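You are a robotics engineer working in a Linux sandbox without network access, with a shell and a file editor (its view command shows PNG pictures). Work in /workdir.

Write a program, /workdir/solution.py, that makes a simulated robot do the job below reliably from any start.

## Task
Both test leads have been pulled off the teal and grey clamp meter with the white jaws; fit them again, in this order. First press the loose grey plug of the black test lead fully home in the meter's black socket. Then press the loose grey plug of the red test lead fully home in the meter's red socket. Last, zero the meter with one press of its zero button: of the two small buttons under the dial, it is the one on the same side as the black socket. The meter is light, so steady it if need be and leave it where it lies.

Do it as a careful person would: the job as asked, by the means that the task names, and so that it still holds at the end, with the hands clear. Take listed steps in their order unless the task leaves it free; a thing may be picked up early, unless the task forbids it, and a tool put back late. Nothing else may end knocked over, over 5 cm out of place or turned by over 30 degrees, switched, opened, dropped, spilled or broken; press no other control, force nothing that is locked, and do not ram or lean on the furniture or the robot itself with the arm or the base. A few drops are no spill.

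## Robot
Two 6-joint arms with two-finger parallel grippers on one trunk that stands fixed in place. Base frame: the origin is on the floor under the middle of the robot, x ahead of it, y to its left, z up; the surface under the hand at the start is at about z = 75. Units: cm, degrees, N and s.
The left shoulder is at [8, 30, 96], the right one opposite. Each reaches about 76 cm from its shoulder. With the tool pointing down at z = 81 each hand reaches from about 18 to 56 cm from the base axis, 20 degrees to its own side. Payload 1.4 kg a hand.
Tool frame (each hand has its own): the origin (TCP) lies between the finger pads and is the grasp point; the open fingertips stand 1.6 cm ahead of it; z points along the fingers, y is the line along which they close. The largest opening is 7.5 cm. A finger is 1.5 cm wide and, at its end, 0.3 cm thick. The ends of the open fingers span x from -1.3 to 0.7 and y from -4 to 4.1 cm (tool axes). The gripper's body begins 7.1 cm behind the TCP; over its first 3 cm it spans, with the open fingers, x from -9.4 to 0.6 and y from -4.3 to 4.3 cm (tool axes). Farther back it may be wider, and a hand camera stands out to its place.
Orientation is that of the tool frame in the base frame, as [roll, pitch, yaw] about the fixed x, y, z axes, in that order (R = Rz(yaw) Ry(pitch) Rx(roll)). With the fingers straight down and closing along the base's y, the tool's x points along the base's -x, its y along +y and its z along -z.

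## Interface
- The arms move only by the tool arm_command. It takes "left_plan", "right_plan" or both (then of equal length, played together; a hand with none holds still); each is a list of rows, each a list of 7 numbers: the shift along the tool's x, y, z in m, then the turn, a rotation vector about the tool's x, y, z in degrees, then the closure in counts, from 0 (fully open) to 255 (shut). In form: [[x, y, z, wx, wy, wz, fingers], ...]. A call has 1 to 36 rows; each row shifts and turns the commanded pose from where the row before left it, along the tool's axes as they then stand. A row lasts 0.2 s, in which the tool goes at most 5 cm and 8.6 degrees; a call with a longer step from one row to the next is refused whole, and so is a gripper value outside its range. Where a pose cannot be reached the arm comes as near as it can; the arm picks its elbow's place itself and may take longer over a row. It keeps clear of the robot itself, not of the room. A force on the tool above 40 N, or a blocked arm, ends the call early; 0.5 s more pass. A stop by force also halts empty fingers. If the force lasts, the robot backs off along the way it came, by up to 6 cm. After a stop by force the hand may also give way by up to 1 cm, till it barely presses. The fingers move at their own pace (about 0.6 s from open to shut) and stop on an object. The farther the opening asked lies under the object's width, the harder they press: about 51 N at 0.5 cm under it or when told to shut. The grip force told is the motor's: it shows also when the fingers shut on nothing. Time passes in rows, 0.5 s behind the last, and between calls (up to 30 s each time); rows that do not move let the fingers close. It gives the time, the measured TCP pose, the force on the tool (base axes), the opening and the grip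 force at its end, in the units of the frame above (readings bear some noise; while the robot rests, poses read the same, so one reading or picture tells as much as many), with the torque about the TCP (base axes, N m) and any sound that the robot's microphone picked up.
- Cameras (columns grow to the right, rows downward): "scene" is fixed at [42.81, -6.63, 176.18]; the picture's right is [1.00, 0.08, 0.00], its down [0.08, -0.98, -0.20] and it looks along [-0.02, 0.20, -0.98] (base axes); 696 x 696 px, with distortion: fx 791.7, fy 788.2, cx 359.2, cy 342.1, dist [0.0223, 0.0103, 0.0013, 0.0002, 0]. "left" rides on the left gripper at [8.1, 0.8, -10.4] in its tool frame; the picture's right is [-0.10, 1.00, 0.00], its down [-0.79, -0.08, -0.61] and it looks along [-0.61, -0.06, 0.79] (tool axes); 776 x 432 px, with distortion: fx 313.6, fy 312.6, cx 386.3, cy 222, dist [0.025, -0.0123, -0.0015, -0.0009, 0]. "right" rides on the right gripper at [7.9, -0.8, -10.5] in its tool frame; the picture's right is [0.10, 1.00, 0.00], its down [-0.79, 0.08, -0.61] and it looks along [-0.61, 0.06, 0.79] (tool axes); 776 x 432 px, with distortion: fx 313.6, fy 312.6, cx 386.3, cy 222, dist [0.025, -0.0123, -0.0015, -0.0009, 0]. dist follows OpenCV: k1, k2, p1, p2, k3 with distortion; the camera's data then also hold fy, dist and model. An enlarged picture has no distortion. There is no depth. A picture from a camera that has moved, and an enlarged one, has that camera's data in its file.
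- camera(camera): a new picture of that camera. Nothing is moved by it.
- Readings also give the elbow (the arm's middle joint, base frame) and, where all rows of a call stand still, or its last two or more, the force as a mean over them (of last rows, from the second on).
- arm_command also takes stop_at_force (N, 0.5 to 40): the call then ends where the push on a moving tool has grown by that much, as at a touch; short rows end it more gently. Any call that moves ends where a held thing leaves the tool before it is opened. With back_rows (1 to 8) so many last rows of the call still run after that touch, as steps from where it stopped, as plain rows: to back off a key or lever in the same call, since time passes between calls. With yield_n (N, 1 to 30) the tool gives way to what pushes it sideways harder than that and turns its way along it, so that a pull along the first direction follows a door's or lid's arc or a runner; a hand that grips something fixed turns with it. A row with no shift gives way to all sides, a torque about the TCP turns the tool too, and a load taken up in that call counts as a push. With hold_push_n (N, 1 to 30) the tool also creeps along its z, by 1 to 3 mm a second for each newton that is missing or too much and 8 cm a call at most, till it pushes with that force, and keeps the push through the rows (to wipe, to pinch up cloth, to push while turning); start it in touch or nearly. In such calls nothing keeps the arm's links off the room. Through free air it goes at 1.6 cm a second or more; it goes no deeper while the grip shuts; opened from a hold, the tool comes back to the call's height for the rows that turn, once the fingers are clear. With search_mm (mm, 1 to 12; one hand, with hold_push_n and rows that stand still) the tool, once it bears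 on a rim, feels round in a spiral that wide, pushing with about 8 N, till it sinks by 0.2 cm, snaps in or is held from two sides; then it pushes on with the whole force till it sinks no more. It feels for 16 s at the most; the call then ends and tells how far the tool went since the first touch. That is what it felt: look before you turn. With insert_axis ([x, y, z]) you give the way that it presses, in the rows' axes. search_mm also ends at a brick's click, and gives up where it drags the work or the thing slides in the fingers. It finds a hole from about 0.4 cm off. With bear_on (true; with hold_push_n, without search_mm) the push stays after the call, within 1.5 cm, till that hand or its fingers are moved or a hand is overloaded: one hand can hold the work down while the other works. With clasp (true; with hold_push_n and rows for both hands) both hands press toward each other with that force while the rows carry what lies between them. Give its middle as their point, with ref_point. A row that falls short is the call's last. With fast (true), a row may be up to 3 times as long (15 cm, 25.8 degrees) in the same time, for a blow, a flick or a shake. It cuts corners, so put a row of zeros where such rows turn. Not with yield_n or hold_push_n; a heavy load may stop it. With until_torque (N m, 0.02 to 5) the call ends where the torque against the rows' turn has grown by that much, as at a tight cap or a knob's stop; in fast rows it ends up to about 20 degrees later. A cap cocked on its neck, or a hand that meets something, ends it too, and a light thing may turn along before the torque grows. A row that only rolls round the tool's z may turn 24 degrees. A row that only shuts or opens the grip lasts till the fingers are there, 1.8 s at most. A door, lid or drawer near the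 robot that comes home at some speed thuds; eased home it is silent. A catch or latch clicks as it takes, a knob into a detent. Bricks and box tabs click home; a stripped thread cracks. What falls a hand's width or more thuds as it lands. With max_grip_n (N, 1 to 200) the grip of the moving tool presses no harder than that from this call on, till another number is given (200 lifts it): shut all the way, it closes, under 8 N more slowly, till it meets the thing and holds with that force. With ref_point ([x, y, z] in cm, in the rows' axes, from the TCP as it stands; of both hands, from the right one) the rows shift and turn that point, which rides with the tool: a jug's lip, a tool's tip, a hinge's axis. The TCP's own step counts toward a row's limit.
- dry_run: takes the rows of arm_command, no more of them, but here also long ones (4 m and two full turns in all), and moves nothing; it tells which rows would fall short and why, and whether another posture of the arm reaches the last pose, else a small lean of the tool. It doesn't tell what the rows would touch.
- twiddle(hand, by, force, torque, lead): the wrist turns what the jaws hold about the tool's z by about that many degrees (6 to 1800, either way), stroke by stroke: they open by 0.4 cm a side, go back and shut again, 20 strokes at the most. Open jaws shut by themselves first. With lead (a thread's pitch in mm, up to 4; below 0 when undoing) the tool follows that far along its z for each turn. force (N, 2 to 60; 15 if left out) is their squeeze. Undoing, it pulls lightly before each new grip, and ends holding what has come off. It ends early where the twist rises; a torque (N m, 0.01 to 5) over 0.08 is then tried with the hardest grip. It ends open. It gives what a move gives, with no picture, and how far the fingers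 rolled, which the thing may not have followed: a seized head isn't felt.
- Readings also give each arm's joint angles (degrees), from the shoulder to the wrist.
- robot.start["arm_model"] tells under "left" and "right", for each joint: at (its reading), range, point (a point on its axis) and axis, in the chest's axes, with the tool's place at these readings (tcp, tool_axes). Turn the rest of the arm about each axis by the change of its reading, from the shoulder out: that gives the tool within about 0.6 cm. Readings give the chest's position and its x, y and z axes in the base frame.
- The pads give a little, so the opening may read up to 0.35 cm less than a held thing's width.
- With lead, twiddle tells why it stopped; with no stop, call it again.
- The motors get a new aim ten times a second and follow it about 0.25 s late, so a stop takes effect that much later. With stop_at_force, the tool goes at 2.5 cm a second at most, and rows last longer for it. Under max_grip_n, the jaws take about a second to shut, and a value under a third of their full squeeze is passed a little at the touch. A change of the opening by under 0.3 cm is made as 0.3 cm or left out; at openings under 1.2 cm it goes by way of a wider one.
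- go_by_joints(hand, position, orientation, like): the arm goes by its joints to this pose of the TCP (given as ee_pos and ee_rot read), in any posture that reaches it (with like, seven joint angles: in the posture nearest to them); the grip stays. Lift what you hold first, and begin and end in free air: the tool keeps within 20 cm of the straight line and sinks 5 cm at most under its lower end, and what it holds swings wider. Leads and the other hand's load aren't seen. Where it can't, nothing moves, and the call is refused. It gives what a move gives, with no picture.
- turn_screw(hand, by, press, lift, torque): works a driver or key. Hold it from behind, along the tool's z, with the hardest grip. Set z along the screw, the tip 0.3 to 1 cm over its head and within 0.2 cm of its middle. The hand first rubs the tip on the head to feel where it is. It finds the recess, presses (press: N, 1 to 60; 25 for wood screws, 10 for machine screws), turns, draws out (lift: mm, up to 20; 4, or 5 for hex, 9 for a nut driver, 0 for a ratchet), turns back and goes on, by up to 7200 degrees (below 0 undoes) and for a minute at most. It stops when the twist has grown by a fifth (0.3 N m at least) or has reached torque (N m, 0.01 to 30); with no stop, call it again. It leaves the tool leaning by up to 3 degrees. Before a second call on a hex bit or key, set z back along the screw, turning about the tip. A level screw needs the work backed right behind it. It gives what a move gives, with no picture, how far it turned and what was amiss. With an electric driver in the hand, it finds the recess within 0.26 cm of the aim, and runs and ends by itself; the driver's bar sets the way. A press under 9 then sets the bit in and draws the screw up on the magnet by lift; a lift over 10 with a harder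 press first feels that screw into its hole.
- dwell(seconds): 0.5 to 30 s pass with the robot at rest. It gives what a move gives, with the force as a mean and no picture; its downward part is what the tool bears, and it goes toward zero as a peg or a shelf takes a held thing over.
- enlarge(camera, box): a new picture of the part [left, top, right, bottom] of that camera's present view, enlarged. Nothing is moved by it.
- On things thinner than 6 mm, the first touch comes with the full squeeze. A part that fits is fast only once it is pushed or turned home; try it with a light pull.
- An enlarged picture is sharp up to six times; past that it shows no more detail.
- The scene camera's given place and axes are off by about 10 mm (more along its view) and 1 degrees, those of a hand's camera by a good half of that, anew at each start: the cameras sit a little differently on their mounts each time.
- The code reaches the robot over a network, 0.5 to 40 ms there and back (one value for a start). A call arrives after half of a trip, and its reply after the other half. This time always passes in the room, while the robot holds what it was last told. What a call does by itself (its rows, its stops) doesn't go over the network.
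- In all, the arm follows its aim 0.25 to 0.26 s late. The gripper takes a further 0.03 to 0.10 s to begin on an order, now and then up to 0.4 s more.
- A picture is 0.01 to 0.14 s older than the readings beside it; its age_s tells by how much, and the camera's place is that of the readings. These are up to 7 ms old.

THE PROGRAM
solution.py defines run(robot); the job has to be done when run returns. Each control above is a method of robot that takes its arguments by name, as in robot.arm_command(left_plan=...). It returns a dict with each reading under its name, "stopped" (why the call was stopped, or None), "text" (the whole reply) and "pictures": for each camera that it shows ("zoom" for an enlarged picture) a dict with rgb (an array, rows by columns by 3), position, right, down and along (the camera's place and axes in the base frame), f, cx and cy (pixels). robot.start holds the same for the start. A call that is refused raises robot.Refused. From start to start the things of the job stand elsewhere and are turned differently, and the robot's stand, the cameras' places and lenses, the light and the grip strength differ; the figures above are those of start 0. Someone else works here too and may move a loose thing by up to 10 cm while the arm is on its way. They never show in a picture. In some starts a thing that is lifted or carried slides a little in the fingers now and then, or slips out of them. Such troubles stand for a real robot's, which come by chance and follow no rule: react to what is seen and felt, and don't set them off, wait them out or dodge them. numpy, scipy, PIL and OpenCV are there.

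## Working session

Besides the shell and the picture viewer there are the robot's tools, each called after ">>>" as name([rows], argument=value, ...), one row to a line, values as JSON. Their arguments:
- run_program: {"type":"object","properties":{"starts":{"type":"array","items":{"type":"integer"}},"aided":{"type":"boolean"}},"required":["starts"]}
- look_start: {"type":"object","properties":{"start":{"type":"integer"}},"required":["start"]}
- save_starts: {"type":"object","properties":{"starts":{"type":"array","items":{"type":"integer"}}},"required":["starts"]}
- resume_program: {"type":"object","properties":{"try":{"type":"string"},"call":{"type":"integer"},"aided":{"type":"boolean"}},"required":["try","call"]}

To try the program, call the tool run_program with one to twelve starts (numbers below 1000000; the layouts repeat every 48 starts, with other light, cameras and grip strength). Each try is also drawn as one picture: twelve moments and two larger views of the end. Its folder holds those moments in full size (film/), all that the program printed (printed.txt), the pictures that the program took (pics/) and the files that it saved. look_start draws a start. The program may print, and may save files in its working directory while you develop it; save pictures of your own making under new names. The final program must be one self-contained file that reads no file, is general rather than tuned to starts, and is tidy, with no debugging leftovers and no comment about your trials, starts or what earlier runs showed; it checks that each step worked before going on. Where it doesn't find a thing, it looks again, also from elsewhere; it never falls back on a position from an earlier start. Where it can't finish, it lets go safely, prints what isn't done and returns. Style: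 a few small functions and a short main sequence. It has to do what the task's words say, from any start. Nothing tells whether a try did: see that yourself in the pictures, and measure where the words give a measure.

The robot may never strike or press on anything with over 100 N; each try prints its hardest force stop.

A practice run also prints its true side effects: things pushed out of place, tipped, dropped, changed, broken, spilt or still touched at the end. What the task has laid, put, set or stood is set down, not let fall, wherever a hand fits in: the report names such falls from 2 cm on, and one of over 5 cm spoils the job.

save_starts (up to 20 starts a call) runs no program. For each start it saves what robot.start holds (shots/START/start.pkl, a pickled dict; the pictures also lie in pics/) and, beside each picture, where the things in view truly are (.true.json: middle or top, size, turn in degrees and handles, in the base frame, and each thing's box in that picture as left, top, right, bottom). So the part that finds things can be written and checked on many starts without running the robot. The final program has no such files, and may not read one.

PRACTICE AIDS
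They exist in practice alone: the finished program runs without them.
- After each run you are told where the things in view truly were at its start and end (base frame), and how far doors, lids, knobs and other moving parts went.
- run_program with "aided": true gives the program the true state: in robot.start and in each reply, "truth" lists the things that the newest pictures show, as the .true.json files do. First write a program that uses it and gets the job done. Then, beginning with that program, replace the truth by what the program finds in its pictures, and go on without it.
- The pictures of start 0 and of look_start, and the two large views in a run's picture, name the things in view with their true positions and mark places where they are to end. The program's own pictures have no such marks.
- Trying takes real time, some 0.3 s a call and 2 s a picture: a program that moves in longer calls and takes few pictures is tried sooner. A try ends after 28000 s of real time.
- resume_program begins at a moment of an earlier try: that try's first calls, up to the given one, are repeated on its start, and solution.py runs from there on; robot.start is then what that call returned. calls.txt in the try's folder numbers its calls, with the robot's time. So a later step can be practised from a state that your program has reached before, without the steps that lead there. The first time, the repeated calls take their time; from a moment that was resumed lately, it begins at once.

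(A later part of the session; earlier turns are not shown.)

```bash
cd /workdir; head -c 29000 dev/p6_job.py
```

```text
# ---------------------------------------------------------------- looking and reaching

class Bench:
    """The cameras, the arms, and what is known, has been done, is being tried, and has failed;
    `meter` is the meter's pose for the scene camera, `meters` that for each arm, and `home` where it has to stay."""

    def __init__(self, robot):
        self.link = Link(robot)
        self.scene, self.arms = Camera(self.link, "scene"), {side: Arm(self.link, side) for side in SHOULDER}
        self.meter = self.home = self.spots = self.plug = self.lead = self.hindrance = self.detour = None
        self.meters, self.seated, self.zeroed, self.hauls, self.trying, self.failed = {}, {}, False, 0, {}, []

    def failures(self, what):
        return sum(name == what for name, _ in self.failed)

    def doubt(self, what, poses):
        """A cost on poses like those that have failed."""
        return sum(8 * ramp(degrees_between(poses, T), 45, 0) for name, T in self.failed if name == what)

    def seated_parts(self):
        return [apply(seat, part) for colour, seat in self.seated.items() for part in PLUGS[colour].values()]

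    def solids(self, meter):
        return meter_solids(meter) + [solid for colour, seat in self.seated.items() for solid in plug_solids(colour, meter @ seat)]

    def set_drift(self, arm, drift):
        arm.drift = np.clip(drift, -4, 4)
        self.meters[arm.side] = frame(self.meter[:3, 3] + arm.drift, arm.lean @ self.meter[:3, :3])

    def sight_meter(self, arm):
        """Find the meter with the camera of a hand that hovers over it."""
        target = Target(arm, THE_METER, self.meters[arm.side], self.seated_parts())
        self.set_drift(arm, (target.pose - self.meter)[:3, 3])
        self.meters[arm.side], arm.lean = target.pose, turn(np.degrees(np.cross(self.meter[:3, 2], target.pose[:3, 2])))
        return target

    def park(self, arm):
        """Take an arm out of the way, by a detour if it would sweep the other one."""
        rest, other = tool((25, 45 * arm.outward, 94), 35 * arm.outward, 15), self.arms[OTHER[arm.side]]

        def cost(via):
            path = np.vstack([route(arm.side, arm.aim, via), route(arm.side, via, rest)])
            gaps = apart(limb(arm.side, path, arm.gap), limb(other.side, other.pose, other.gap))
            return np.maximum(3.5 - gaps, 0).sum() + (0.2 * norm(via - arm.aim) + shortfall(leeway(arm.side, via), 5)) * (norm(via - arm.aim) > 0)

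        for goal in min(shifted(arm.aim, block((0, -5), np.array([0, 10, 20]) * arm.outward, (0, 8, 16))), key=cost), rest:
            if norm((arm.aim - goal)[:3, 3]) > 3:
                arm.travel(goal)

    def use(self, side):
        self.park(self.arms[OTHER[side]])
        return self.arms[side]

    def rehearse(self, *moves):
        """Whether the robot can take its arms, one after the other, along these paths."""
        paths = {side: [arm.aim] for side, arm in self.arms.items()}
        for arm, path in moves:
            paths[arm.side] += list(path[np.linspace(0, len(path) - 1, min(len(path), 11)).astype(int)])
            paths[OTHER[arm.side]] += paths[OTHER[arm.side]][-1:] * min(len(path), 11)
        left, right = (arm.plan(paths[side][1:]) for side, arm in self.arms.items())
        return "short by" not in self.link.call("dry_run", **left, **right)["text"]

    def on_ray(self, pose, height):
        """The scene camera tells distances poorly, so a pose is moved along its ray to a known height."""
        eye = self.scene.told[:3, 3]
        return frame(eye + (pose[:3, 3] - eye) * (height - eye[2]) / (pose[2, 3] - eye[2]), pose[:3, :3])

    def find(self, thing, covers=()):
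        """Search with the scene camera, then with the camera of each hand."""
        pose = self.scene.hunt(thing, (31, 55), (-24, 0, 24), 12, covers)
        if pose is not None and thing is THE_METER:
            return self.on_ray(pose, thing.height)
        if pose is not None:
            on_meter = clearance(balls(self.on_ray(pose, TABLE + 1.5)[None, :3, 3]), meter_solids(self.meter)[:1]) < -0.3
            return self.on_ray(pose, TABLE + 3.1 * on_meter + pose[2, 3] - underside(thing.name, pose))
        for arm in self.arms.values():
            if pose is None:
                arm.travel(tool((30, 24 * arm.outward, 98), -45 * arm.outward, 5))
                pose = arm.hunt(thing, (24, 40, 56), np.array([-8, 8, 24]) * arm.outward, 8, covers)
                self.park(arm)
        return need(pose, f"the {thing.name} {'' if thing is THE_METER else 'plug '}is not to be seen")

    def survey(self):
        """With the hands clear, find the meter and see which plugs sit in it."""
        for arm in self.arms.values():
            if not arm.calibrated:
                arm.calibrate()
            self.park(arm)
        meter = None if self.meter is None else self.scene.recognise(THE_METER, self.meter, 4.5)
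        self.meter = self.find(THE_METER) if meter is None else self.on_ray(meter, THE_METER.height)
        for arm in self.arms.values():
            self.set_drift(arm, arm.drift)
        if "pop" in self.link.sounds and self.seated:
            for colour in [colour for colour in self.seated if not self.shows_seated(colour)] or list(self.seated)[-1:]:
                del self.seated[colour]
        self.link.sounds = ""

    def note_home(self):
        """Where the meter lies just before anything is touched is where it has to stay."""
        if self.home is None:
            meter = self.scene.recognise(THE_METER, self.meter, 11)
            self.home = self.meter if meter is None else self.on_ray(meter, THE_METER.height)

    def strayed(self):
        meter, home = self.meter, self.meter if self.home is None else self.home
        return meter is not None and bool(norm(apply(meter - home, 9.8 * X)[:2]) > 3.7 or degrees_between(level(meter), level(home)) > 22)

    def shows_seated(self, colour):
        seat = self.meter @ self.seated[colour]
        plug = self.scene.follow(THE_PLUG[colour], seat)
        return plug is not None and norm((self.on_ray(plug, seat[2, 3]) - seat)[:3, 3]) < 0.5

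    def find_plug(self, colour):
        self.plug = plug = self.find(THE_PLUG[colour], [apply(self.meter, part) for part in (JAWS, *self.seated_parts())])
        self.spots = bare_spots(self.scene.look(block((22, 62), (-32, 32), (TABLE,)), 0))
        self.lead = read_lead(self.scene.look(plug[None, :3, 3], 24), colour, plug, self.meter)
        self.hindrance = hindrance(self, colour, self.lead)
        self.detour = detour_cost(self, colour, self.lead)
        return plug, self.lead


def check_hold(arm):
    """Make sure that the plug is still in the fingers, and see whether it has shifted there since it was taken."""
    need(arm.gap > 0.25, "the plug has left the fingers")
    model, guess, taken = plug_model(arm.colour, shaded=True), arm.pose @ arm.held, arm.pose @ arm.taken
    view = arm.look(apply(guess, THE_PLUG[arm.colour].corners), 1.0)
    pose, share, count = best_fit(view, model, [guess], REACHES[2:], slack=(0.08, 0.05, 0.08, 0.6, 0.8, 2), prior=taken)
    for least, slip, swing in (0.7, 0.4, 0), (0.5, 0.8, 18):
        if share < least or norm((pose - taken)[:3, 3]) > 0.25 and not swing:
            starts = [*pose @ frame(slip * np.array([X, -X, Z, -Z])), *pose @ frame(R=turn(np.unique(swing * np.array([Y, -Y, Z, -Z]), axis=0)))]
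            other = best_fit(view, model, starts, REACHES[1:], slack=(slip, 0.1, slip, 2, 4 + swing / 3, 5 + swing / 3), prior=taken)
            if other[1] > 0.6 and other[1] * other[2] > 1.15 * share * count:
                pose, share, count = other
                need(share > 0.8 or norm((pose - guess)[:3, 3]) < 1.3, "the plug has turned in the fingers")
                arm.taken = inv(arm.pose) @ pose
    need(share > 0.2, "the plug has turned in the fingers")
    if share > 0.5:
        arm.held = inv(arm.pose) @ pose


class Target:
    """A thing that one hand's camera keeps in sight; riders are parts that go with it and hide some of it."""

    def __init__(self, arm, thing, guess, riders=(), turns=()):
        self.arm, self.thing, self.pose, self.riders, self.keeps_twist = arm, thing, guess, riders, False
        pose = arm.recognise(thing, guess, 6, self.load(), riders, turns)
        if pose is None and thing is THE_METER:
            arm.travel(hover(arm.side, hover(arm.side, arm.aim, 3), 3))
            pose = arm.hunt(thing, guess[0, 3] + np.array([-6, 6]), guess[1, 3] + np.array([-6, 6]), 6, self.load(), riders)
        if pose is None:
            arm.drift = arm.drift / 2
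        self.update(pose)

    def load(self):
        return [apply(self.arm.pose @ self.arm.held, part) for part in PLUGS[self.arm.colour].values()] if self.arm.colour else []

    def update(self, pose):
        need(pose, f"the {'meter' if self.thing is THE_METER else 'plug'} is not where it was")
        self.pose = pose @ frame(R=spin(self.keeps_twist * bearing(pose[:3, :3].T @ self.pose[:3, 0]), Z))

    def follow(self):
        if self.arm.colour:
            check_hold(self.arm)
        self.update(self.arm.follow(self.thing, self.pose, self.load(), self.riders))


def close_in(target, place, way, stages):
    """Bring the tool along way toward place(), both in the target's frame, correcting by sight at each stage's distance to its tolerance;
    gives the spot that the fingertips are then to go to."""
    arm, lag = target.arm, None
    for distance, tolerance in stages:
        for attempt in range(10):
            goal, direction = target.pose @ frame(-distance * way) @ place(), target.pose[:3, :3] @ way
            miss = apply(goal, TIP) - apply(arm.pose, TIP)
            ahead, aside, askew = miss @ direction, norm(np.cross(miss, direction)), degrees_between(goal, arm.pose)
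            need(askew < 40, "the target has turned")
            need(leeway(arm.side, goal) > -4, "the target is out of reach")
            if lag is None or ahead + distance < 0.75 * stages[-1][0] - 0.2 or aside > 0.6 or askew > 4 + attempt / 2:
                arm.settle(shifted(goal, min(distance - 1.8, 0) * direction), direction)
                lag = (arm.aim - arm.pose)[:3, 3] @ direction
            elif ahead > 0.4 or aside > tolerance * (1 + attempt / 8):
                arm.nudge(miss - min(ahead, 0) * direction)
                need((arm.aim - arm.pose)[:3, 3] @ direction < lag + 1.8, "something is in the hand's way")
            else:
                break
            target.follow()
        else:
            raise Trouble("the hand does not come to its place")
    return apply(goal, TIP) + distance * direction


# ---------------------------------------------------------------- the steps of the job

def reach_for(bench, colour, plug, lead):
    """Bring a hand over the plug, choosing the grasp anew from what its camera shows."""
    sides = [choose_puller(bench, colour, plug, lead)] if lacking(colour, lead) > 0 else list(SHOULDER)
    plugs, targets, arm = {side: shifted(plug, bench.arms[side].drift) for side in sides}, {}, None

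    def effort(grasp):
        return grasp.cost + (degrees_between(plugs[grasp.side] @ grasp.tool, arm.pose) / 50 if arm is bench.arms[grasp.side] else 4)

    for _ in range(5):
        grasp = need(min(grasps(bench, colour, plugs, lead), key=effort, default=None), "no hand can take the plug")
        side, bench.trying = grasp.side, {colour + grasp.side: grasp.tool}
        if arm is bench.arms[side] and degrees_between(plugs[side] @ grasp.tool, arm.pose) < 25:
            return targets[side], grasp
        arm = bench.use(side)
        arm.opening = grasp.opening
        arm.travel(hover(side, plugs[side] @ grasp.tool))
        targets[side] = Target(arm, THE_PLUG[colour], plugs[side], turns=RESTING)
        bench.set_drift(arm, (targets[side].pose - plug)[:3, 3])
        plugs = {name: targets[name].pose if name in targets else frame(pose[:3, 3], targets[side].pose[:3, :3]) for name, pose in plugs.items()}
    raise Trouble("the plug looks different from every side")


def take(target, grasp):
    """Close in on a plug and shut the fingers on it."""
    arm, by_barrel = target.arm, grasp.sequel == "seat"
    arm.opening, target.keeps_twist = grasp.opening, by_barrel
    arm.advance(close_in(target, lambda: grasp.tool, grasp.way, [(2.3, 0.15)]), 0 if by_barrel else 0.2)
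    planned = inv(grasp.shut)
    seen = planned @ grasp.tool @ inv(arm.pose) @ target.pose
    arm.grip(0)
    for _ in range(2):
        if by_barrel and arm.gap > 1.08:
            arm.grip(arm.gap + 0.5)
            arm.grip(0)
    need(0.8 < arm.gap <= 1.08 if by_barrel else 0.3 < arm.gap < 1.6, "the fingers did not shut on the plug alone")
    pitch = spin(turn_of(seen[:3, :3] @ planned[:3, :3].T)[1], Y)
    arm.held = arm.taken = frame(planned[:3, 3] + (seen - planned)[:3, 3] * [1, 0, 1], pitch @ planned[:3, :3])
    arm.colour = target.thing.name


def hold_meter(bench, arm, hold):
    arm.opening, bench.trying["hold"] = 7.5, hold
    arm.travel(hover(arm.side, bench.meters[arm.side] @ hold, HOVER + 1))
    arm.advance(close_in(bench.sight_meter(arm), lambda: hold, -Z, [(3.2, 0.25)]), 0)
    arm.grip(0)
    need(arm.gap > 3, "the fingers did not shut on the meter")


def put_back(bench):
    """Slide the meter back if the stiff leads have dragged it off."""
    bench.hauls += 1
    arm = bench.use(min(SHOULDER, key=lambda side: choose_haul(bench, side)[0]))
    cost, hold, goal = choose_haul(bench, arm.side)
    need(cost < HOPELESS, "no hand can take hold of the meter")
    hold_meter(bench, arm, hold)
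    arm.play(steps(arm.aim, shifted(goal, arm.drift) @ inv(shifted(level(bench.meter), arm.drift)) @ arm.aim, 0.7, 2.5))
    arm.release()


def draw_lead(bench, arm, plug, lead):
    """Draw more of a pinned lead out from under the meter, while the other hand steadies the meter."""
    helper, drift = bench.arms[OTHER[arm.side]], (arm.aim @ arm.held - plug)[:3, 3]
    helper.opening = 7.5

    def clear(hold, wait, shift):
        wait, hold = shifted(wait, drift), bench.meter @ hold
        hold = shifted(hold, 2 * unit((wait - hold)[:3, 3]))
        return bench.rehearse((arm, wait[None]), (helper, route(helper.side, helper.aim, shifted(hold, HOVER * Z))),
                              (helper, hold[None]), (arm, between(wait, shift @ wait, np.linspace(0, 1, 5))))

    cost, hold, wait, shift = choose_pull(bench, arm.side, arm.colour, arm.held, plug, lead, clear)
    need(cost < HOPELESS, "the other hand has no room to steady the meter")
    arm.play(steps(arm.aim, shifted(wait, drift), 1.0, 4))
    hold_meter(bench, helper, hold)
    arm.slide(shift[:3, 3], 0.7)
    arm.slide(-2 * unit(shift[:3, 3]))
    bench.lead = lead._replace(free=lead.free + lacking(arm.colour, lead))
    helper.release()
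    bench.park(helper)


def hand_over(bench, giver, lead, straight):
    """Hold the plug up by its tail, and take it by its barrel with the other hand; gives that hand and its heading for a straight lead."""
    taker = bench.arms[OTHER[giver.side]]
    taker.opening = 2.2

    def clear(plug, grasp):
        way_in = route(taker.side, taker.aim, plug @ frame(8 * Z) @ grasp)
        return apart(limb(taker.side, way_in, 2.2), limb(giver.side, plug @ inv(giver.held), 0.7)).min() > 4 and bench.rehearse(
            (giver, route(giver.side, giver.aim, plug @ inv(giver.held))), (taker, way_in), (taker, plug @ frame(np.outer((4, 0, -1), Z)) @ grasp))

    cost, plug, grasp = choose_meeting(bench, giver.side, giver.colour, giver.held, lead, straight, clear)
    need(cost < HOPELESS, "the hands cannot meet")
    bench.trying["meeting"] = plug
    giver.travel(plug @ inv(giver.held), 3.0)
    check_hold(giver)
    plug = giver.pose @ giver.held
    taker.travel(plug @ frame(8 * Z) @ grasp, 2.5)
    target = Target(taker, THE_PLUG[giver.colour], plug, [apply(inv(giver.held), part) for part in finger_parts(giver.gap).values()])
    bench.set_drift(taker, giver.drift + (target.pose - plug)[:3, 3])
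    take(target, Grasp(0, taker.side, 2.2, grasp, grasp, -Z, "seat"))
    giver.way, taker.way, straight = giver.pose[:3, 2], None, turned_with(straight, giver.pose, plug, grasp)
    giver.release()
    bench.park(giver)
    return taker, straight


def carry(bench, arm, lead, straight):
    """Bring the held plug over its socket, choosing its turn anew from what the camera shows, and a slight slant if that helps
    the arm to reach; gives the meter in sight and the seat."""
    meter, slants = None, np.array([0, -4, 4])
    for _ in range(5):
        check_hold(arm)
        costs = seat_costs(bench, arm.side, arm.colour, arm.held @ frame(R=spin(slants, Y)), lead, np.array([straight]))
        seats = SEATS[arm.colour] @ frame(R=spin(-slants, Y))[:, None]
        turning = degrees_between(meter.pose @ seats, arm.pose @ arm.held) if meter else 0
        cost, seat = cheapest(costs + 0.9 * abs(slants)[:, None] + np.minimum(turning / 8, 12), seats)
        need(cost < HOPELESS, "the socket is out of reach with this grasp")
        over = hover(arm.side, bench.meters[arm.side] @ seat @ inv(arm.held), 4.5)
        if meter and degrees_between(over, arm.pose) < 25 and norm((over - arm.pose)[:3, 3]) < 5.5:
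            return meter, seat
        arm.travel(over, 3.0)
        meter = bench.sight_meter(arm)
    raise Trouble("the meter does not stay in its place")


def push_in(meter, seat):
    """Line the plug up with its socket and push, a few times over. The camera tells poorly how near the plug is,
    so it is pushed if it shows in line with the socket; one that misses comes to rest on the face, which tells the camera's error."""
    arm, error = meter.arm, 0.09
    sight = unit((seat @ inv(arm.held) @ arm.mount @ arm.lens - seat)[:3, 3])
    for _ in range(3):
        place = shifted(seat, error * sight)
        arm.advance(close_in(meter, lambda: place @ inv(arm.held), -Z, [(1.8, 0.4), (0.65, 0.12)]), 0.5)
        for force, tolerance in (17, 0.27), (22, 0.16), (26, 0.16):
            meter.follow()
            base = (inv(meter.pose) @ arm.pose @ arm.held)[:3, 3]
            if norm(np.cross(base - seat[:3, 3] - 0.12 * Z, sight)) > tolerance:
                break
            arm.press(arm.held[:3, 3], force)
        error = np.clip(base[2] / sight[2], -0.5, 0.5) if base[2] < 0.2 else 0.1 - error
        arm.slide(2 * Z, 0.5)


def insert(bench, meter, seat):
    """True once the held plug has snapped home."""
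    arm = meter.arm
    if arm.until("snap", lambda: push_in(meter, seat)):
        bench.seated[arm.colour] = level(seat)
        arm.release()
        return True
    bench.failed.append((arm.colour + " seat", seat))
    arm.rise(HOVER * Z)
    return False


def fit_plug(bench, colour):
    plug, lead = bench.find_plug(colour)
    target, grasp = reach_for(bench, colour, plug, lead)
    bench.note_home()
    take(target, grasp)
    arm, lift = target.arm, first_lift(target.pose, lead)
    straight = heading_of(arm.pose) + lead.ease
    arm.rise(lift)
    check_hold(arm)
    if lacking(colour, lead) > 0:
        draw_lead(bench, arm, frame(plug[:3, 3] + lift, (arm.pose @ arm.held)[:3, :3]), lead)
    else:
        arm.rise(1.4 * lift + inland(bench, plug[:3, 3] + 2.4 * lift) * X)
    need(grasp.sequel != "lay down", "the plug has to be put down and taken anew")
    if grasp.sequel == "hand over":
        arm, straight = hand_over(bench, arm, lead, straight)
    start = arm.aim
    need(any(insert(bench, *carry(bench, arm, lead, straight)) for _ in range(2)), "the plug does not snap home")
    arm.withdraw(start)


def zero_meter(bench):
    arm, meter = bench.use(min(SHOULDER, key=lambda side: choose_press(bench, side)[0])), None
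    arm.opening = 0
    for _ in range(3):
        cost, press = choose_press(bench, arm.side)
        need(cost < HOPELESS, "the zero button is out of reach")
        bench.trying["press"] = press
        if meter is None or degrees_between(meter.pose @ press, arm.pose) > 20:
            arm.travel(hover(arm.side, bench.meters[arm.side] @ press))
            meter = bench.sight_meter(arm)
    bench.zeroed = arm.until("click", lambda: arm.tap(close_in(meter, lambda: press, -Z, [(3.5, 0.5), (1.0, 0.2)])))
    arm.flinch()
    need(bench.zeroed, "the zero button does not click")


def lay_down(bench, arm):
    """Stand the held plug on the bench, lowering it until it is borne."""
    rest, height = choose_rest(bench, arm), min(7, bench.lead.free / 3)
    bench.failed.append((arm.colour + " rest", rest))
    arm.rise(max(0.5, rest[2, 3] + height - arm.pose[2, 3]) * Z)
    arm.travel(shifted(rest, height * Z), 3.0)
    arm.settle(rest, -Z)
    for _ in range(8):
        height = arm.pose[2, 3]
        arm.nudge(-0.6 * Z)
        if height - arm.pose[2, 3] < 0.25:
            return


def let_go(bench):
    """Leave both hands empty and clear of the work."""
    for arm in sorted(bench.arms.values(), key=lambda arm: arm.colour is not None):
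        for step in (lambda: arm.colour and arm.gap > 0.25 and lay_down(bench, arm), arm.release, lambda: arm.opening < 7.5 and arm.grip(7.5), lambda: bench.park(arm)):
            for _ in range(3):
                try:
                    step()
                    break
                except Trouble as trouble:
                    print(f"While letting go, {trouble}.")


def still_to_do(bench):
    """What is left to do, in order: each step's name and its function."""
    steps_left = [("slide the meter back", put_back)] * bench.strayed()
    steps_left += [(f"fit the {colour} plug", partial(fit_plug, colour=colour)) for colour in PLUGS if colour not in bench.seated]
    return steps_left + [("zero the meter", zero_meter)] * (not bench.zeroed)


def run(robot):
    bench = Bench(robot)
    for _ in range(18):
        try:
            bench.survey()
            todo = [step for _, step in still_to_do(bench) if step is not put_back or bench.hauls < 5]
            if not todo:
                break
            todo[0](bench)
        except Trouble as trouble:
            print(f"Starting this step again: {trouble}.")
            bench.failed += bench.trying.items()
        bench.trying = {}
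        let_go(bench)
    if still_to_do(bench):
        print("Not done: " + ", ".join(name for name, _ in still_to_do(bench)) + ".")
```

```bash
cd /workdir; cat dev/p4_arm.py; cat dev/hook.py; cat dev/s.sh dev/lim.sh dev/build.sh
```

```text
# ---------------------------------------------------------------- the arms

SHOULDER = {"left": np.array([6.0, 30, 96]), "right": np.array([6.0, -30, 96])}
OTHER = {"left": "right", "right": "left"}
LINKS, HAND, WRIST_BEND = np.array([26.39, 25.22, 7.39]), np.array([4.4, 0, 16.72]), 13.78
LIMITS = np.array([[-120, -80, 0, -84, -80, -113], [120, 100, 150, 84, 80, 113]])
PLAY = np.array([0.7, 1.6, 1.2, 1.6, 1.4, 1.2])
STIFFNESS = np.array([1.4, 1.35, 1.35, 0.135, 0.135, 0.1])
DOWN = np.diag([-1.0, 1, -1])
TIP, LENS = np.array([0.69, 0, 1.45]), np.array([8, 0, -10.4])
HOVER = 6.0
TRUNK = [(np.eye(4), (-50, -60, 0), (18, 60, 86.2), 0)] + [(frame(place), -96 * Z, 0 * Z, 8) for place in SHOULDER.values()]


def tool(origin, heading, tilt=0.0, roll=0.0):
    """A pose with the fingers down, leaning by tilt toward heading, that is, away from the hand's camera."""
    return frame(origin, spin(heading, Z) @ spin(tilt, -Y) @ spin(roll, X) @ DOWN)


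def heading_of(T):
    return bearing(np.cross(T[..., :3, 1], Z))


def joints_of(side, T):
    """Swing, shoulder, elbow, and the wrist's pitch, yaw and roll for a tool pose; the elbow is 0 if out of reach."""
    upper, fore, short = LINKS
    wrist = apply(T, -HAND) - SHOULDER[side]
    R = spin(bearing(wrist), -Z) @ T[..., :3, :3]
    pitch, yaw = np.arctan2(R[..., 0, 2], R[..., 2, 2]) % (2 * np.pi), np.arcsin(np.clip(R[..., 1, 2], -1, 1))
    out, up = norm(wrist[..., :2], axis=-1) - 2 - short * np.sin(pitch), wrist[..., 2] - short * np.cos(pitch)
    elbow = np.arccos(np.clip((out ** 2 + up ** 2 - upper ** 2 - fore ** 2) / (2 * upper * fore), -1, 1))
    shoulder = np.arctan2(out, up) - np.arctan2(fore * np.sin(elbow), upper + fore * np.cos(elbow))
    bend, roll = pitch - shoulder - elbow - np.radians(WRIST_BEND), np.arctan2(R[..., 1, 0], R[..., 1, 1])
    return np.stack([bearing(wrist), *np.degrees([shoulder, elbow, bend, yaw, roll])], -1)


def skeleton(side, joints):
    """The elbow and the two joints of the wrist."""
    slopes = np.cumsum(joints[..., 1:4] + WRIST_BEND * Z, -1)
    return apply(frame(SHOULDER[side], spin(joints[..., 0], Z)), np.cumsum(spin(slopes, Y) @ Z * LINKS[:, None], -2) + 2 * X)


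def pose_at(side, joints):
    R = spin(joints[..., 0], Z) @ spin(joints[..., 1:4].sum(-1) + WRIST_BEND, Y) @ spin(joints[..., 4], -X) @ spin(joints[..., 5], Z)
    return frame(skeleton(side, joints)[..., 2, :] + R @ HAND, R)


def levers(side, T, point):
    """How a point of the tool moves for a degree of each joint."""
    joints = joints_of(side, T)
    return 10 * (apply(pose_at(side, joints + 0.1 * np.eye(6)), point) - apply(pose_at(side, joints), point))


def trunk_room(T):
    return clearance(balls(apply(T, [(7.8, 0, -11), (-3.9, 0, -6.4), (-1.6, 0, -1.1)]), (1.5, 5.2, 2.6)), TRUNK)


def leeway(side, T):
    """Degrees to the nearest joint limit, or their like to full stretch and to the trunk; the camera meets the forearm before the wrist's own limit."""
    q = joints_of(side, T)
    stretch = 195 * (0.992 - np.cos(np.radians(q[..., 2] / 2)))
    return np.min([np.minimum(q - LIMITS[0], LIMITS[1] - q).min(-1), stretch, 72 + abs(q[..., 5]) / 4 - q[..., 3], 3 * trunk_room(T) - 3], 0)


def roomy_shift(side, T, shift):
    """This shift of the tool, with as much of a shift aside as the joints ask."""
    asides = block((-1, -0.5, 0, 0.5, 1), (-1, -0.5, 0, 0.5, 1), (0,)) * 0.7 * norm(shift)
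    return shift + asides[(leeway(side, shifted(T, shift + asides)).clip(max=8) - norm(asides, axis=1)).argmax()]


def hover(side, T, height=HOVER):
    """Above a tool pose, and back from it as it leans, so that the camera has the place in sight; where there is no room for that, it leans less."""
    overs = np.array([shifted(over, roomy_shift(side, over, height * Z - 4 * over[:3, 2] * [1, 1, 0])) for over in T @ frame(R=spin(np.array([0, 10, 20]), Y))])
    x, _, z = (apply(inv(overs), T[:3, 3]) - LENS).T
    return overs[(leeway(side, overs).clip(max=8) + 70 * (-x / z).clip(max=0.29) - (0, 2, 4)).argmax()]


def between(A, B, share):
    step = turn_of(A[:3, :3].T @ B[:3, :3])
    return frame(A[:3, 3] + np.multiply.outer(share, B[:3, 3] - A[:3, 3]), A[:3, :3] @ spin(share, step))


def steps(A, B, length, rotation=6.0):
    count = max(norm(B[:3, 3] - A[:3, 3]) / length, degrees_between(A, B) / rotation, 1e-6)
    return list(between(A, B, np.linspace(0, 1, int(np.ceil(count)) + 1)[1:]))


def paced(path, length, rotation):
    """Poses along a path, evenly spaced by at most length and rotation, with a gentle start and end."""
    sizes = np.maximum(norm(np.diff(path[:, :3, 3], axis=0), axis=1) / length, degrees_between(path[1:], path[:-1]) / rotation) + 1e-6
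    ends = np.cumsum([0, *sizes])
    paces = np.cumsum([0.4] + [1] * int(ends[-1]) + [0.5, 0.2])
    places = np.interp(paces * ends[-1] / paces[-1], ends, np.arange(len(ends))).clip(0, len(sizes) - 1e-9)
    return [between(path[int(place)], path[int(place) + 1], place % 1) for place in places]


def route(side, A, B):
    """The way from one pose to another by the joints, clear of the trunk and never lower than the straight way."""
    start, end = joints_of(side, np.array([A, B]))
    shares = np.linspace(0, 1, int(abs(end - start).max() / 2) + 3)[1:-1]
    path = pose_at(side, start + shares[:, None] * (end - start))
    path[:, 2, 3] = np.maximum(path[:, 2, 3], A[2, 3] + shares * (B[2, 3] - A[2, 3]))
    path[:, 0, 3] += np.maximum(0, min(2.5, trunk_room(A), trunk_room(B)) - trunk_room(path))
    return np.array([A, *path, B])


class Arm(Camera):
    """One arm with its camera: `aim` is the commanded pose, `pose` the one that is read, `held` that of a plug in the fingers,
    and `drift` and `lean` how things lie for this arm, compared with what the scene camera shows."""

    def __init__(self, link, side):
        super().__init__(link, side)
        self.side, self.outward, self.opening = side, np.sign(SHOULDER[side][1]), 7.5
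        self.mount, self.calibrated, self.senses, self.drift, self.lean = np.eye(4), False, np.ones(6), np.zeros(3), np.eye(3)
        self.way = self.colour = self.held = self.taken = self.awaited = None
        self.aim = self.tool_pose(link.start)
        self.lens = inv(self.aim) @ self.told
        self.read(link.start)

    def tool_pose(self, reply):
        return frame(reply[self.side + "_ee_pos"], Rotation.from_euler("xyz", reply[self.side + "_ee_rot"], degrees=True).as_matrix())

    def read(self, reply):
        self.reply, self.pose, self.gap = reply, self.tool_pose(reply), reply[self.side + "_finger_gap"]
        self.told, self.fix = self.pose @ self.lens, self.pose @ self.mount @ inv(self.pose)
        self.hidden = [apply(self.pose, part) for part in finger_parts(self.gap).values()]

    def plan(self, poses):
        path, closure = np.array([self.aim, *poses]), int(np.clip(round(255 * (1 - self.opening / 7.5)), 0, 255))
        return {self.side + "_plan": [[*map(float, step[:3, 3] / 100), *map(float, turn_of(step[:3, :3])), closure] for step in inv(path[:-1]) @ path[1:]]}

    def play(self, poses, **options):
        """Run through poses, one row each."""
        if self.awaited:
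            need(self.awaited not in self.link.sounds, "the awaited sound has come")
            need("pop" not in self.link.sounds, "a plug has come out")
        for first in range(0, len(poses), 36):
            self.read(self.link.call("arm_command", **self.plan(poses[first:first + 36]), **options))
            stopped, short = self.reply["stopped"], "short by" in self.reply["text"]
            self.aim = self.pose if stopped or short else poses[first:first + 36][-1]
            need(not stopped, f"the {self.side} arm has {stopped}")
            need(not short or norm((poses[-1] - self.pose)[:3, 3]) < 4 and degrees_between(poses[-1], self.pose) < 12, "a pose is out of reach")

    def until(self, sound, action):
        """Do something, but move no more once the sound is heard; tells whether it was."""
        self.awaited, self.link.sounds = sound, self.link.sounds.replace(sound, "")
        try:
            action()
        except Trouble:
            if sound not in self.link.sounds:
                raise
        finally:
            self.awaited = None
        return sound in self.link.sounds

    def slide(self, shift, length=1.5):
        self.play(steps(self.aim, shifted(self.aim, shift), length))

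    def travel(self, goal, length=4.0):
        self.play(paced(route(self.side, self.aim, goal), length, 2 * length))
        if norm(self.aim[:3, 3] - self.pose[:3, 3]) > 3.5 or degrees_between(self.aim, self.pose) > 9:
            self.aim = self.pose

    def rise(self, shift):
        """Go up by a shift, and by as much more as the hand has been bearing down."""
        self.slide(roomy_shift(self.side, self.aim, shift) + max(0, self.pose[2, 3] - self.aim[2, 3] - 0.5) * Z)

    def settle(self, goal, way):
        """Come to rest at goal with every joint's friction taken up as for going on along way."""
        aim = self.aim @ inv(self.pose) @ goal
        joints, further = joints_of(self.side, np.array([aim, shifted(aim, way)]))
        rates = further - joints + [0.15, 0.06, 0.15, -0.06, 0, 0.5]
        self.way, self.senses = way, np.sign(rates - 0.3 * np.sign(rates[0]) * np.eye(6)[4])
        before = pose_at(self.side, joints - self.senses * PLAY)
        above = shifted(before, min(0, (self.aim - before)[:3, 3] @ way + 1) * way)
        self.play(steps(self.aim, above, 1.5) + steps(above, before, 1.5) + [before, *between(before, aim, np.array([0.4, 0.7, 0.9, 1, 1]))])

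    def nudge(self, shift, length=0.5):
        """Shift the fingertips after settling, without turning any joint back."""
        joints = joints_of(self.side, self.aim)
        trials = pose_at(self.side, joints + np.diag(self.senses))
        effects = np.hstack([apply(trials, TIP) - apply(self.aim, TIP), 0.035 * turn_of(trials[:, :3, :3] @ self.aim[:3, :3].T)])
        goal = pose_at(self.side, joints + self.senses * nnls(effects.T, np.append(shift, np.zeros(3)))[0])
        self.play(steps(self.aim, goal, length) + [goal])

    def grip(self, opening):
        self.opening = opening
        self.play([self.aim] * 3)

    def release(self):
        """Open a little, and back off the way the hand came."""
        self.colour = self.held = None
        if self.opening == 0 and self.gap > 0.2:
            self.grip(min(7.5, 1.2 * self.gap + 0.6))
        if self.way is not None:
            way, self.way, start = self.way, None, self.pose
            self.slide(-(HOVER - 1) * way, 1.0)
            for _ in range(2):
                gone = (start - self.pose)[:3, 3] @ way
                if gone < HOVER - 1:
                    self.rise((gone - HOVER) * way)

    def withdraw(self, pose):
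        """Open wide and go back over an earlier pose, which sheds a lead that has wound round a finger since."""
        self.grip(7.5)
        self.travel(shifted(pose, roomy_shift(self.side, pose, 3 * Z)))

    def press(self, point, force):
        """Bear straight down with a point of the tool, winding each joint up by as much as it gives under that force; then ease off."""
        aim, joints = joints_of(self.side, np.array([self.aim, self.pose]))
        wound = joints - force * levers(self.side, self.pose, point)[:, 2] / np.radians(100) / STIFFNESS
        self.play(list(pose_at(self.side, np.vstack([np.linspace(aim, wound, 20)[1:], [wound] * 3, np.linspace(wound, joints, 12)[1:]]))))

    def advance(self, spot, beyond):
        """Bring the fingertips on to a spot, aiming somewhat beyond it."""
        for _ in range(2):
            miss = spot - apply(self.pose, TIP)
            if miss @ self.way > 0.2:
                self.nudge(miss + beyond * self.way, 0.3)

    def tap(self, spot):
        """Bring the fingertips near a spot in small steps, then lower them in tiny ones by the shoulder alone, so that they do not skid."""
        for _ in range(8):
            miss = spot - apply(self.pose, TIP)
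            if miss @ self.way > 0.5:
                self.nudge(miss - max(miss @ self.way - 0.3, 0.38) * self.way)
        for _ in range(36):
            self.play([self.dipped(self.aim, 0.1)])

    def flinch(self):
        """Snatch the fingertips up by the shoulder alone, so that they do not scrape."""
        self.play(steps(self.aim, self.dipped(self.pose, -7), 14, 25), fast=True)

    def dipped(self, pose, degrees):
        return pose_at(self.side, joints_of(self.side, pose) + degrees * np.eye(6)[1])

    def calibrate(self):
        """Find how the camera sits on its mount from the fingertips it shows, over a few backgrounds if need be."""
        self.opening, fits = 2.6, []
        for x, y, heading in ((33, 20, -30), (30, 12, -50), (38, 10, -30), (28, 26, 0)):
            if all(share < 0.85 for share, _ in fits):
                self.travel(tool((x, y * self.outward, 91), heading * self.outward, 5))
                self.fix, self.hidden = np.eye(4), []
                view = self.look(apply(self.pose, block((-1, 0.7), (-1.3, 1.3), (-0.5, 1.45))), 1.8)
                starts = self.pose @ frame(np.array([0 * X, 0.8 * X, -0.8 * X, 0.6 * Y, -0.6 * Y]))
                pose, share, _ = best_fit(view, finger_model(self.gap), starts, (1.0, 0.8, 0.5, 0.3, 0.2, 0.1, 0.05),
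                                          slack=(1, 1, 1, 0.3, 0.3, 0.3), prior=self.pose)
                fits.append((share, inv(pose) @ self.pose))
        self.mount, self.calibrated = max(fits, key=lambda pair: pair[0])[1], True


# ================= development hook
import pickle as _pickle, time as _time, traceback as _tb
np.set_printoptions(precision=2, suppress=True, linewidth=200)
_LOG=[]; _TXT=[]; _S={'t':0,'n':0,'view':None}; _LIMIT=globals().get('_LIMIT',620)
class _Late(Exception): pass
def _say(*a): _TXT.append(f"{_S['n']:3d} {_S['t']:5.1f} "+' '.join(str(x) for x in a))
def print(*a): _say('PRINT',*a)
def _pp(T): return f"{T[:3,3]} z{T[:3,2]} h{bearing(T[:3,0]):.0f}"
def _tl(T): return f"h{heading_of(T):.0f} t{np.degrees(np.arcsin(-T[2,0])):.0f} r{np.degrees(np.arcsin(T[2,1])):.0f}"
class _Robot:
    def __init__(s,r): s.r=r; s.start=r.start; s.Refused=r.Refused
    def __getattr__(s,name):
        def call(**k):
            if _S['t']>_LIMIT: raise _Late()
            rep=getattr(s.r,name)(**k); _S['n']+=1; _S['t']=rep.get('time_s',_S['t']); _S['reply']=rep
            if rep.get('stopped'): _say('STOPPED',rep['stopped'])
            if rep.get('heard'): _say('HEARD',rep['heard'])
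            if name=='arm_command':
                odd=[l for l in rep['text'].split('\n') if l.strip() and 'joints allow' not in l and 'stops so far' not in l and not l.startswith(('left_','right_','time_s','chest','heard','It is shown','pictures'))]
                if odd: _say('  text',' / '.join(odd)[:260])
            return rep
        return call
def _wrap(owner,name,after,before=None):
    f=owner[name] if isinstance(owner,dict) else getattr(owner,name)
    def g(*a,**k):
        if before: before(*a,**k)
        r=f(*a,**k)
        if after: after(r,*a,**k)
        return r
    if isinstance(owner,dict): owner[name]=g
    else: setattr(owner,name,g)
def _look(v,cam,*a):
    p=dict(_S['reply']['pictures']['zoom']); p['rgb']=cv2.imencode('.jpg',p['rgb'],[1,93])[1]
    v.log=dict(tag='view',riders=v.riders,n=_S['n'],cam=cam.name,pic=p,cast=cam.cast,fix=cam.fix,hidden=v.hidden,pose=getattr(cam,'pose',None),gap=getattr(cam,'gap',None),fits=[]); _LOG.append(v.log)
def _kind(model):
    return 'meter' if model is meter_model else next((c for c in PLUGS if any(cell.cell_contents is PLUGS[c] for cell in model.__closure__)),'finger')
def _best(r,view,model,guesses,*a,**k):
    view.log['hidden']=view.hidden; view.log['fits'].append((_kind(model),r[0],float(r[1]),float(r[2]),guesses[0]))
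    _say(' fit',view.log['cam'],_kind(model),_pp(r[0]),f'{r[1]:.2f} {r[2]:.0f} moved',r[0][:3,3]-guesses[0][:3,3],f'{degrees_between(r[0],guesses[0]):.0f}')
def _play(r,arm,poses,**k):
    _say('  move',arm.side[0],len(poses),arm.pose[:3,3],_tl(arm.pose),'lag',arm.aim[:3,3]-arm.pose[:3,3],'F',np.array(arm.reply[arm.side+'_force']),'gap',arm.gap,f'lee{leeway(arm.side,arm.aim):.0f}')
    _LOG.append(dict(tag='move',n=_S['n'],side=arm.side,aim=arm.aim,pose=arm.pose))
_G=globals()
_wrap(Camera,'look',_look); _wrap(_G,'best_fit',_best); _wrap(Arm,'play',_play)
_wrap(Arm,'calibrate',lambda r,arm:_say('MOUNT',arm.side,arm.mount[:3,3]))
_wrap(Arm,'press',lambda r,arm,p,f:_say('PRESS',f))
_wrap(Arm,'tap',None,lambda *a:_say('TAP'))
_wrap(Target,'follow',lambda r,t:t.arm.colour and t.thing is THE_METER and _say('  base',(inv(t.pose)@t.arm.pose@t.arm.held)[:3,3]-SOCKETS[t.arm.colour]))
_wrap(Arm,'nudge',None,lambda arm,shift,*a:_say(' nudge',shift))
_wrap(Arm,'settle',None,lambda arm,goal,way:_say(' settle',apply(goal,TIP)-apply(arm.pose,TIP),f'{degrees_between(goal,arm.pose):.1f}'))
_wrap(Bench,'rehearse',lambda r,*a:_say('REHEARSE',r,_S['reply']['text'][:170]))
_wrap(Bench,'survey',lambda r,b:_say('SURVEY',_pp(b.meter),list(b.seated),b.zeroed))
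_wrap(Bench,'find_plug',lambda r,b,c:_say('PLUG',c,_pp(r[0]),'anchor',r[1].anchor[:2],f'free {r[1].free:.0f} ease {r[1].ease:.0f} lacks {lacking(c,r[1]):.0f} spots {len(b.spots)}'+' CROSSED'*bool(r[1].crossed)))
_wrap(_G,'reach_for',lambda r,*a:_say('GRASP',r[1].side,r[1].sequel,_pp(r[0].pose),f'cost {r[1].cost:.1f} flip {int(r[1].tool[0,0]>0)}',_tl(r[0].pose@r[1].tool),f'right {degrees_between(r[1].tool,r[1].shut):.0f}'))
_wrap(_G,'take',lambda r,t,*a:_say('TAKEN',t.arm.gap))
_wrap(_G,'carry',lambda r,*a:_say('CARRY yaw',round(bearing(r[1][:3,0])),f'sl{angle(r[1][:3,2],Z):.0f}',_tl(r[0].arm.pose)))
def _ins(r,bench,meter,seat): _say('INSERT',r)
_wrap(_G,'insert',_ins)
for _n in ('draw_lead','hand_over','lay_down','zero_meter','put_back'): _wrap(_G,_n,lambda r,*a,_n=_n:_say('DONE',_n),lambda *a,_n=_n:_say('BEGIN',_n))
_run=run
def run(robot):
    if robot.start['time_s']>0:
        for sd,y in (('left',30),('right',-30)): rep=robot.go_by_joints(hand=sd,position=[39.8,y,88.5],orientation=[180,0,180])
        pics={c:robot.camera(camera=c)['pictures'][c] for c in ('scene','left','right')}
        robot=_Robot(robot); robot.start=dict(rep,pictures=pics); robot.r.Refused
        try: _run(robot); _say('END')
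        except _Late: _say('LATE')
        except Exception: _say('CRASH',_tb.format_exc())
        _pickle.dump(_LOG,open('log.pkl','wb')); open('log.txt','w').write('\n'.join(_TXT)+'\n'); return
    try: _run(_Robot(robot)); _say('END')
    except _Late: _say('LATE')
    except Exception: _say('CRASH',_tb.format_exc())
    finally:
        _pickle.dump(_LOG,open('log.pkl','wb')); open('log.txt','w').write('\n'.join(_TXT)+'\n')
# summary of a run's log
for d in "$@"; do echo "== $d"; grep -E '^ *[0-9]+ +[0-9.]+ [A-Z]|  text|File|Error' runs/$d/log.txt | grep -v -E 'MOUNT|text stops so far|text stopped in|HEARD snap|REHEARSE True|DONE|BEGIN zero|TAP' | sed -E 's/  */ /g; s/z\[[^]]*\] (h-?[0-9]+ )(\[.*)?/\1/; s/anchor \[[^]]*\] //; s/free inf //; s/lacks -inf //; s/spots [0-9]+//; s/Starting this step again/AGAIN/; s/^ ?([0-9]+) [0-9.]+ /\1 /' | awk '{if($2=="PRESS"||$2=="TAKEN"||$2=="INSERT"||$2=="HEARD"||$2=="CARRY"||$2=="END"||$2=="BEGIN"){printf " | %s",$0}else printf "\n%s",$0}END{print ""}' | cut -c1-${W:-260} | head -${N:-40}; done
# build with a sim-time limit
cd /workdir; sh dev/build.sh >/dev/null; sed -i "s/globals().get('_LIMIT',[0-9]*)/$1/" solution.py; grep -c "_LIMIT=$1" solution.py
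cd /workdir; cat dev/p[1-6]_*.py > /tmp/final.py; if [ "$1" = final ]; then cp /tmp/final.py solution.py; else cat /tmp/final.py dev/hook.py $1 > solution.py; fi; python3 -c "exec(open('solution.py').read())" && wc -l solution.py
```

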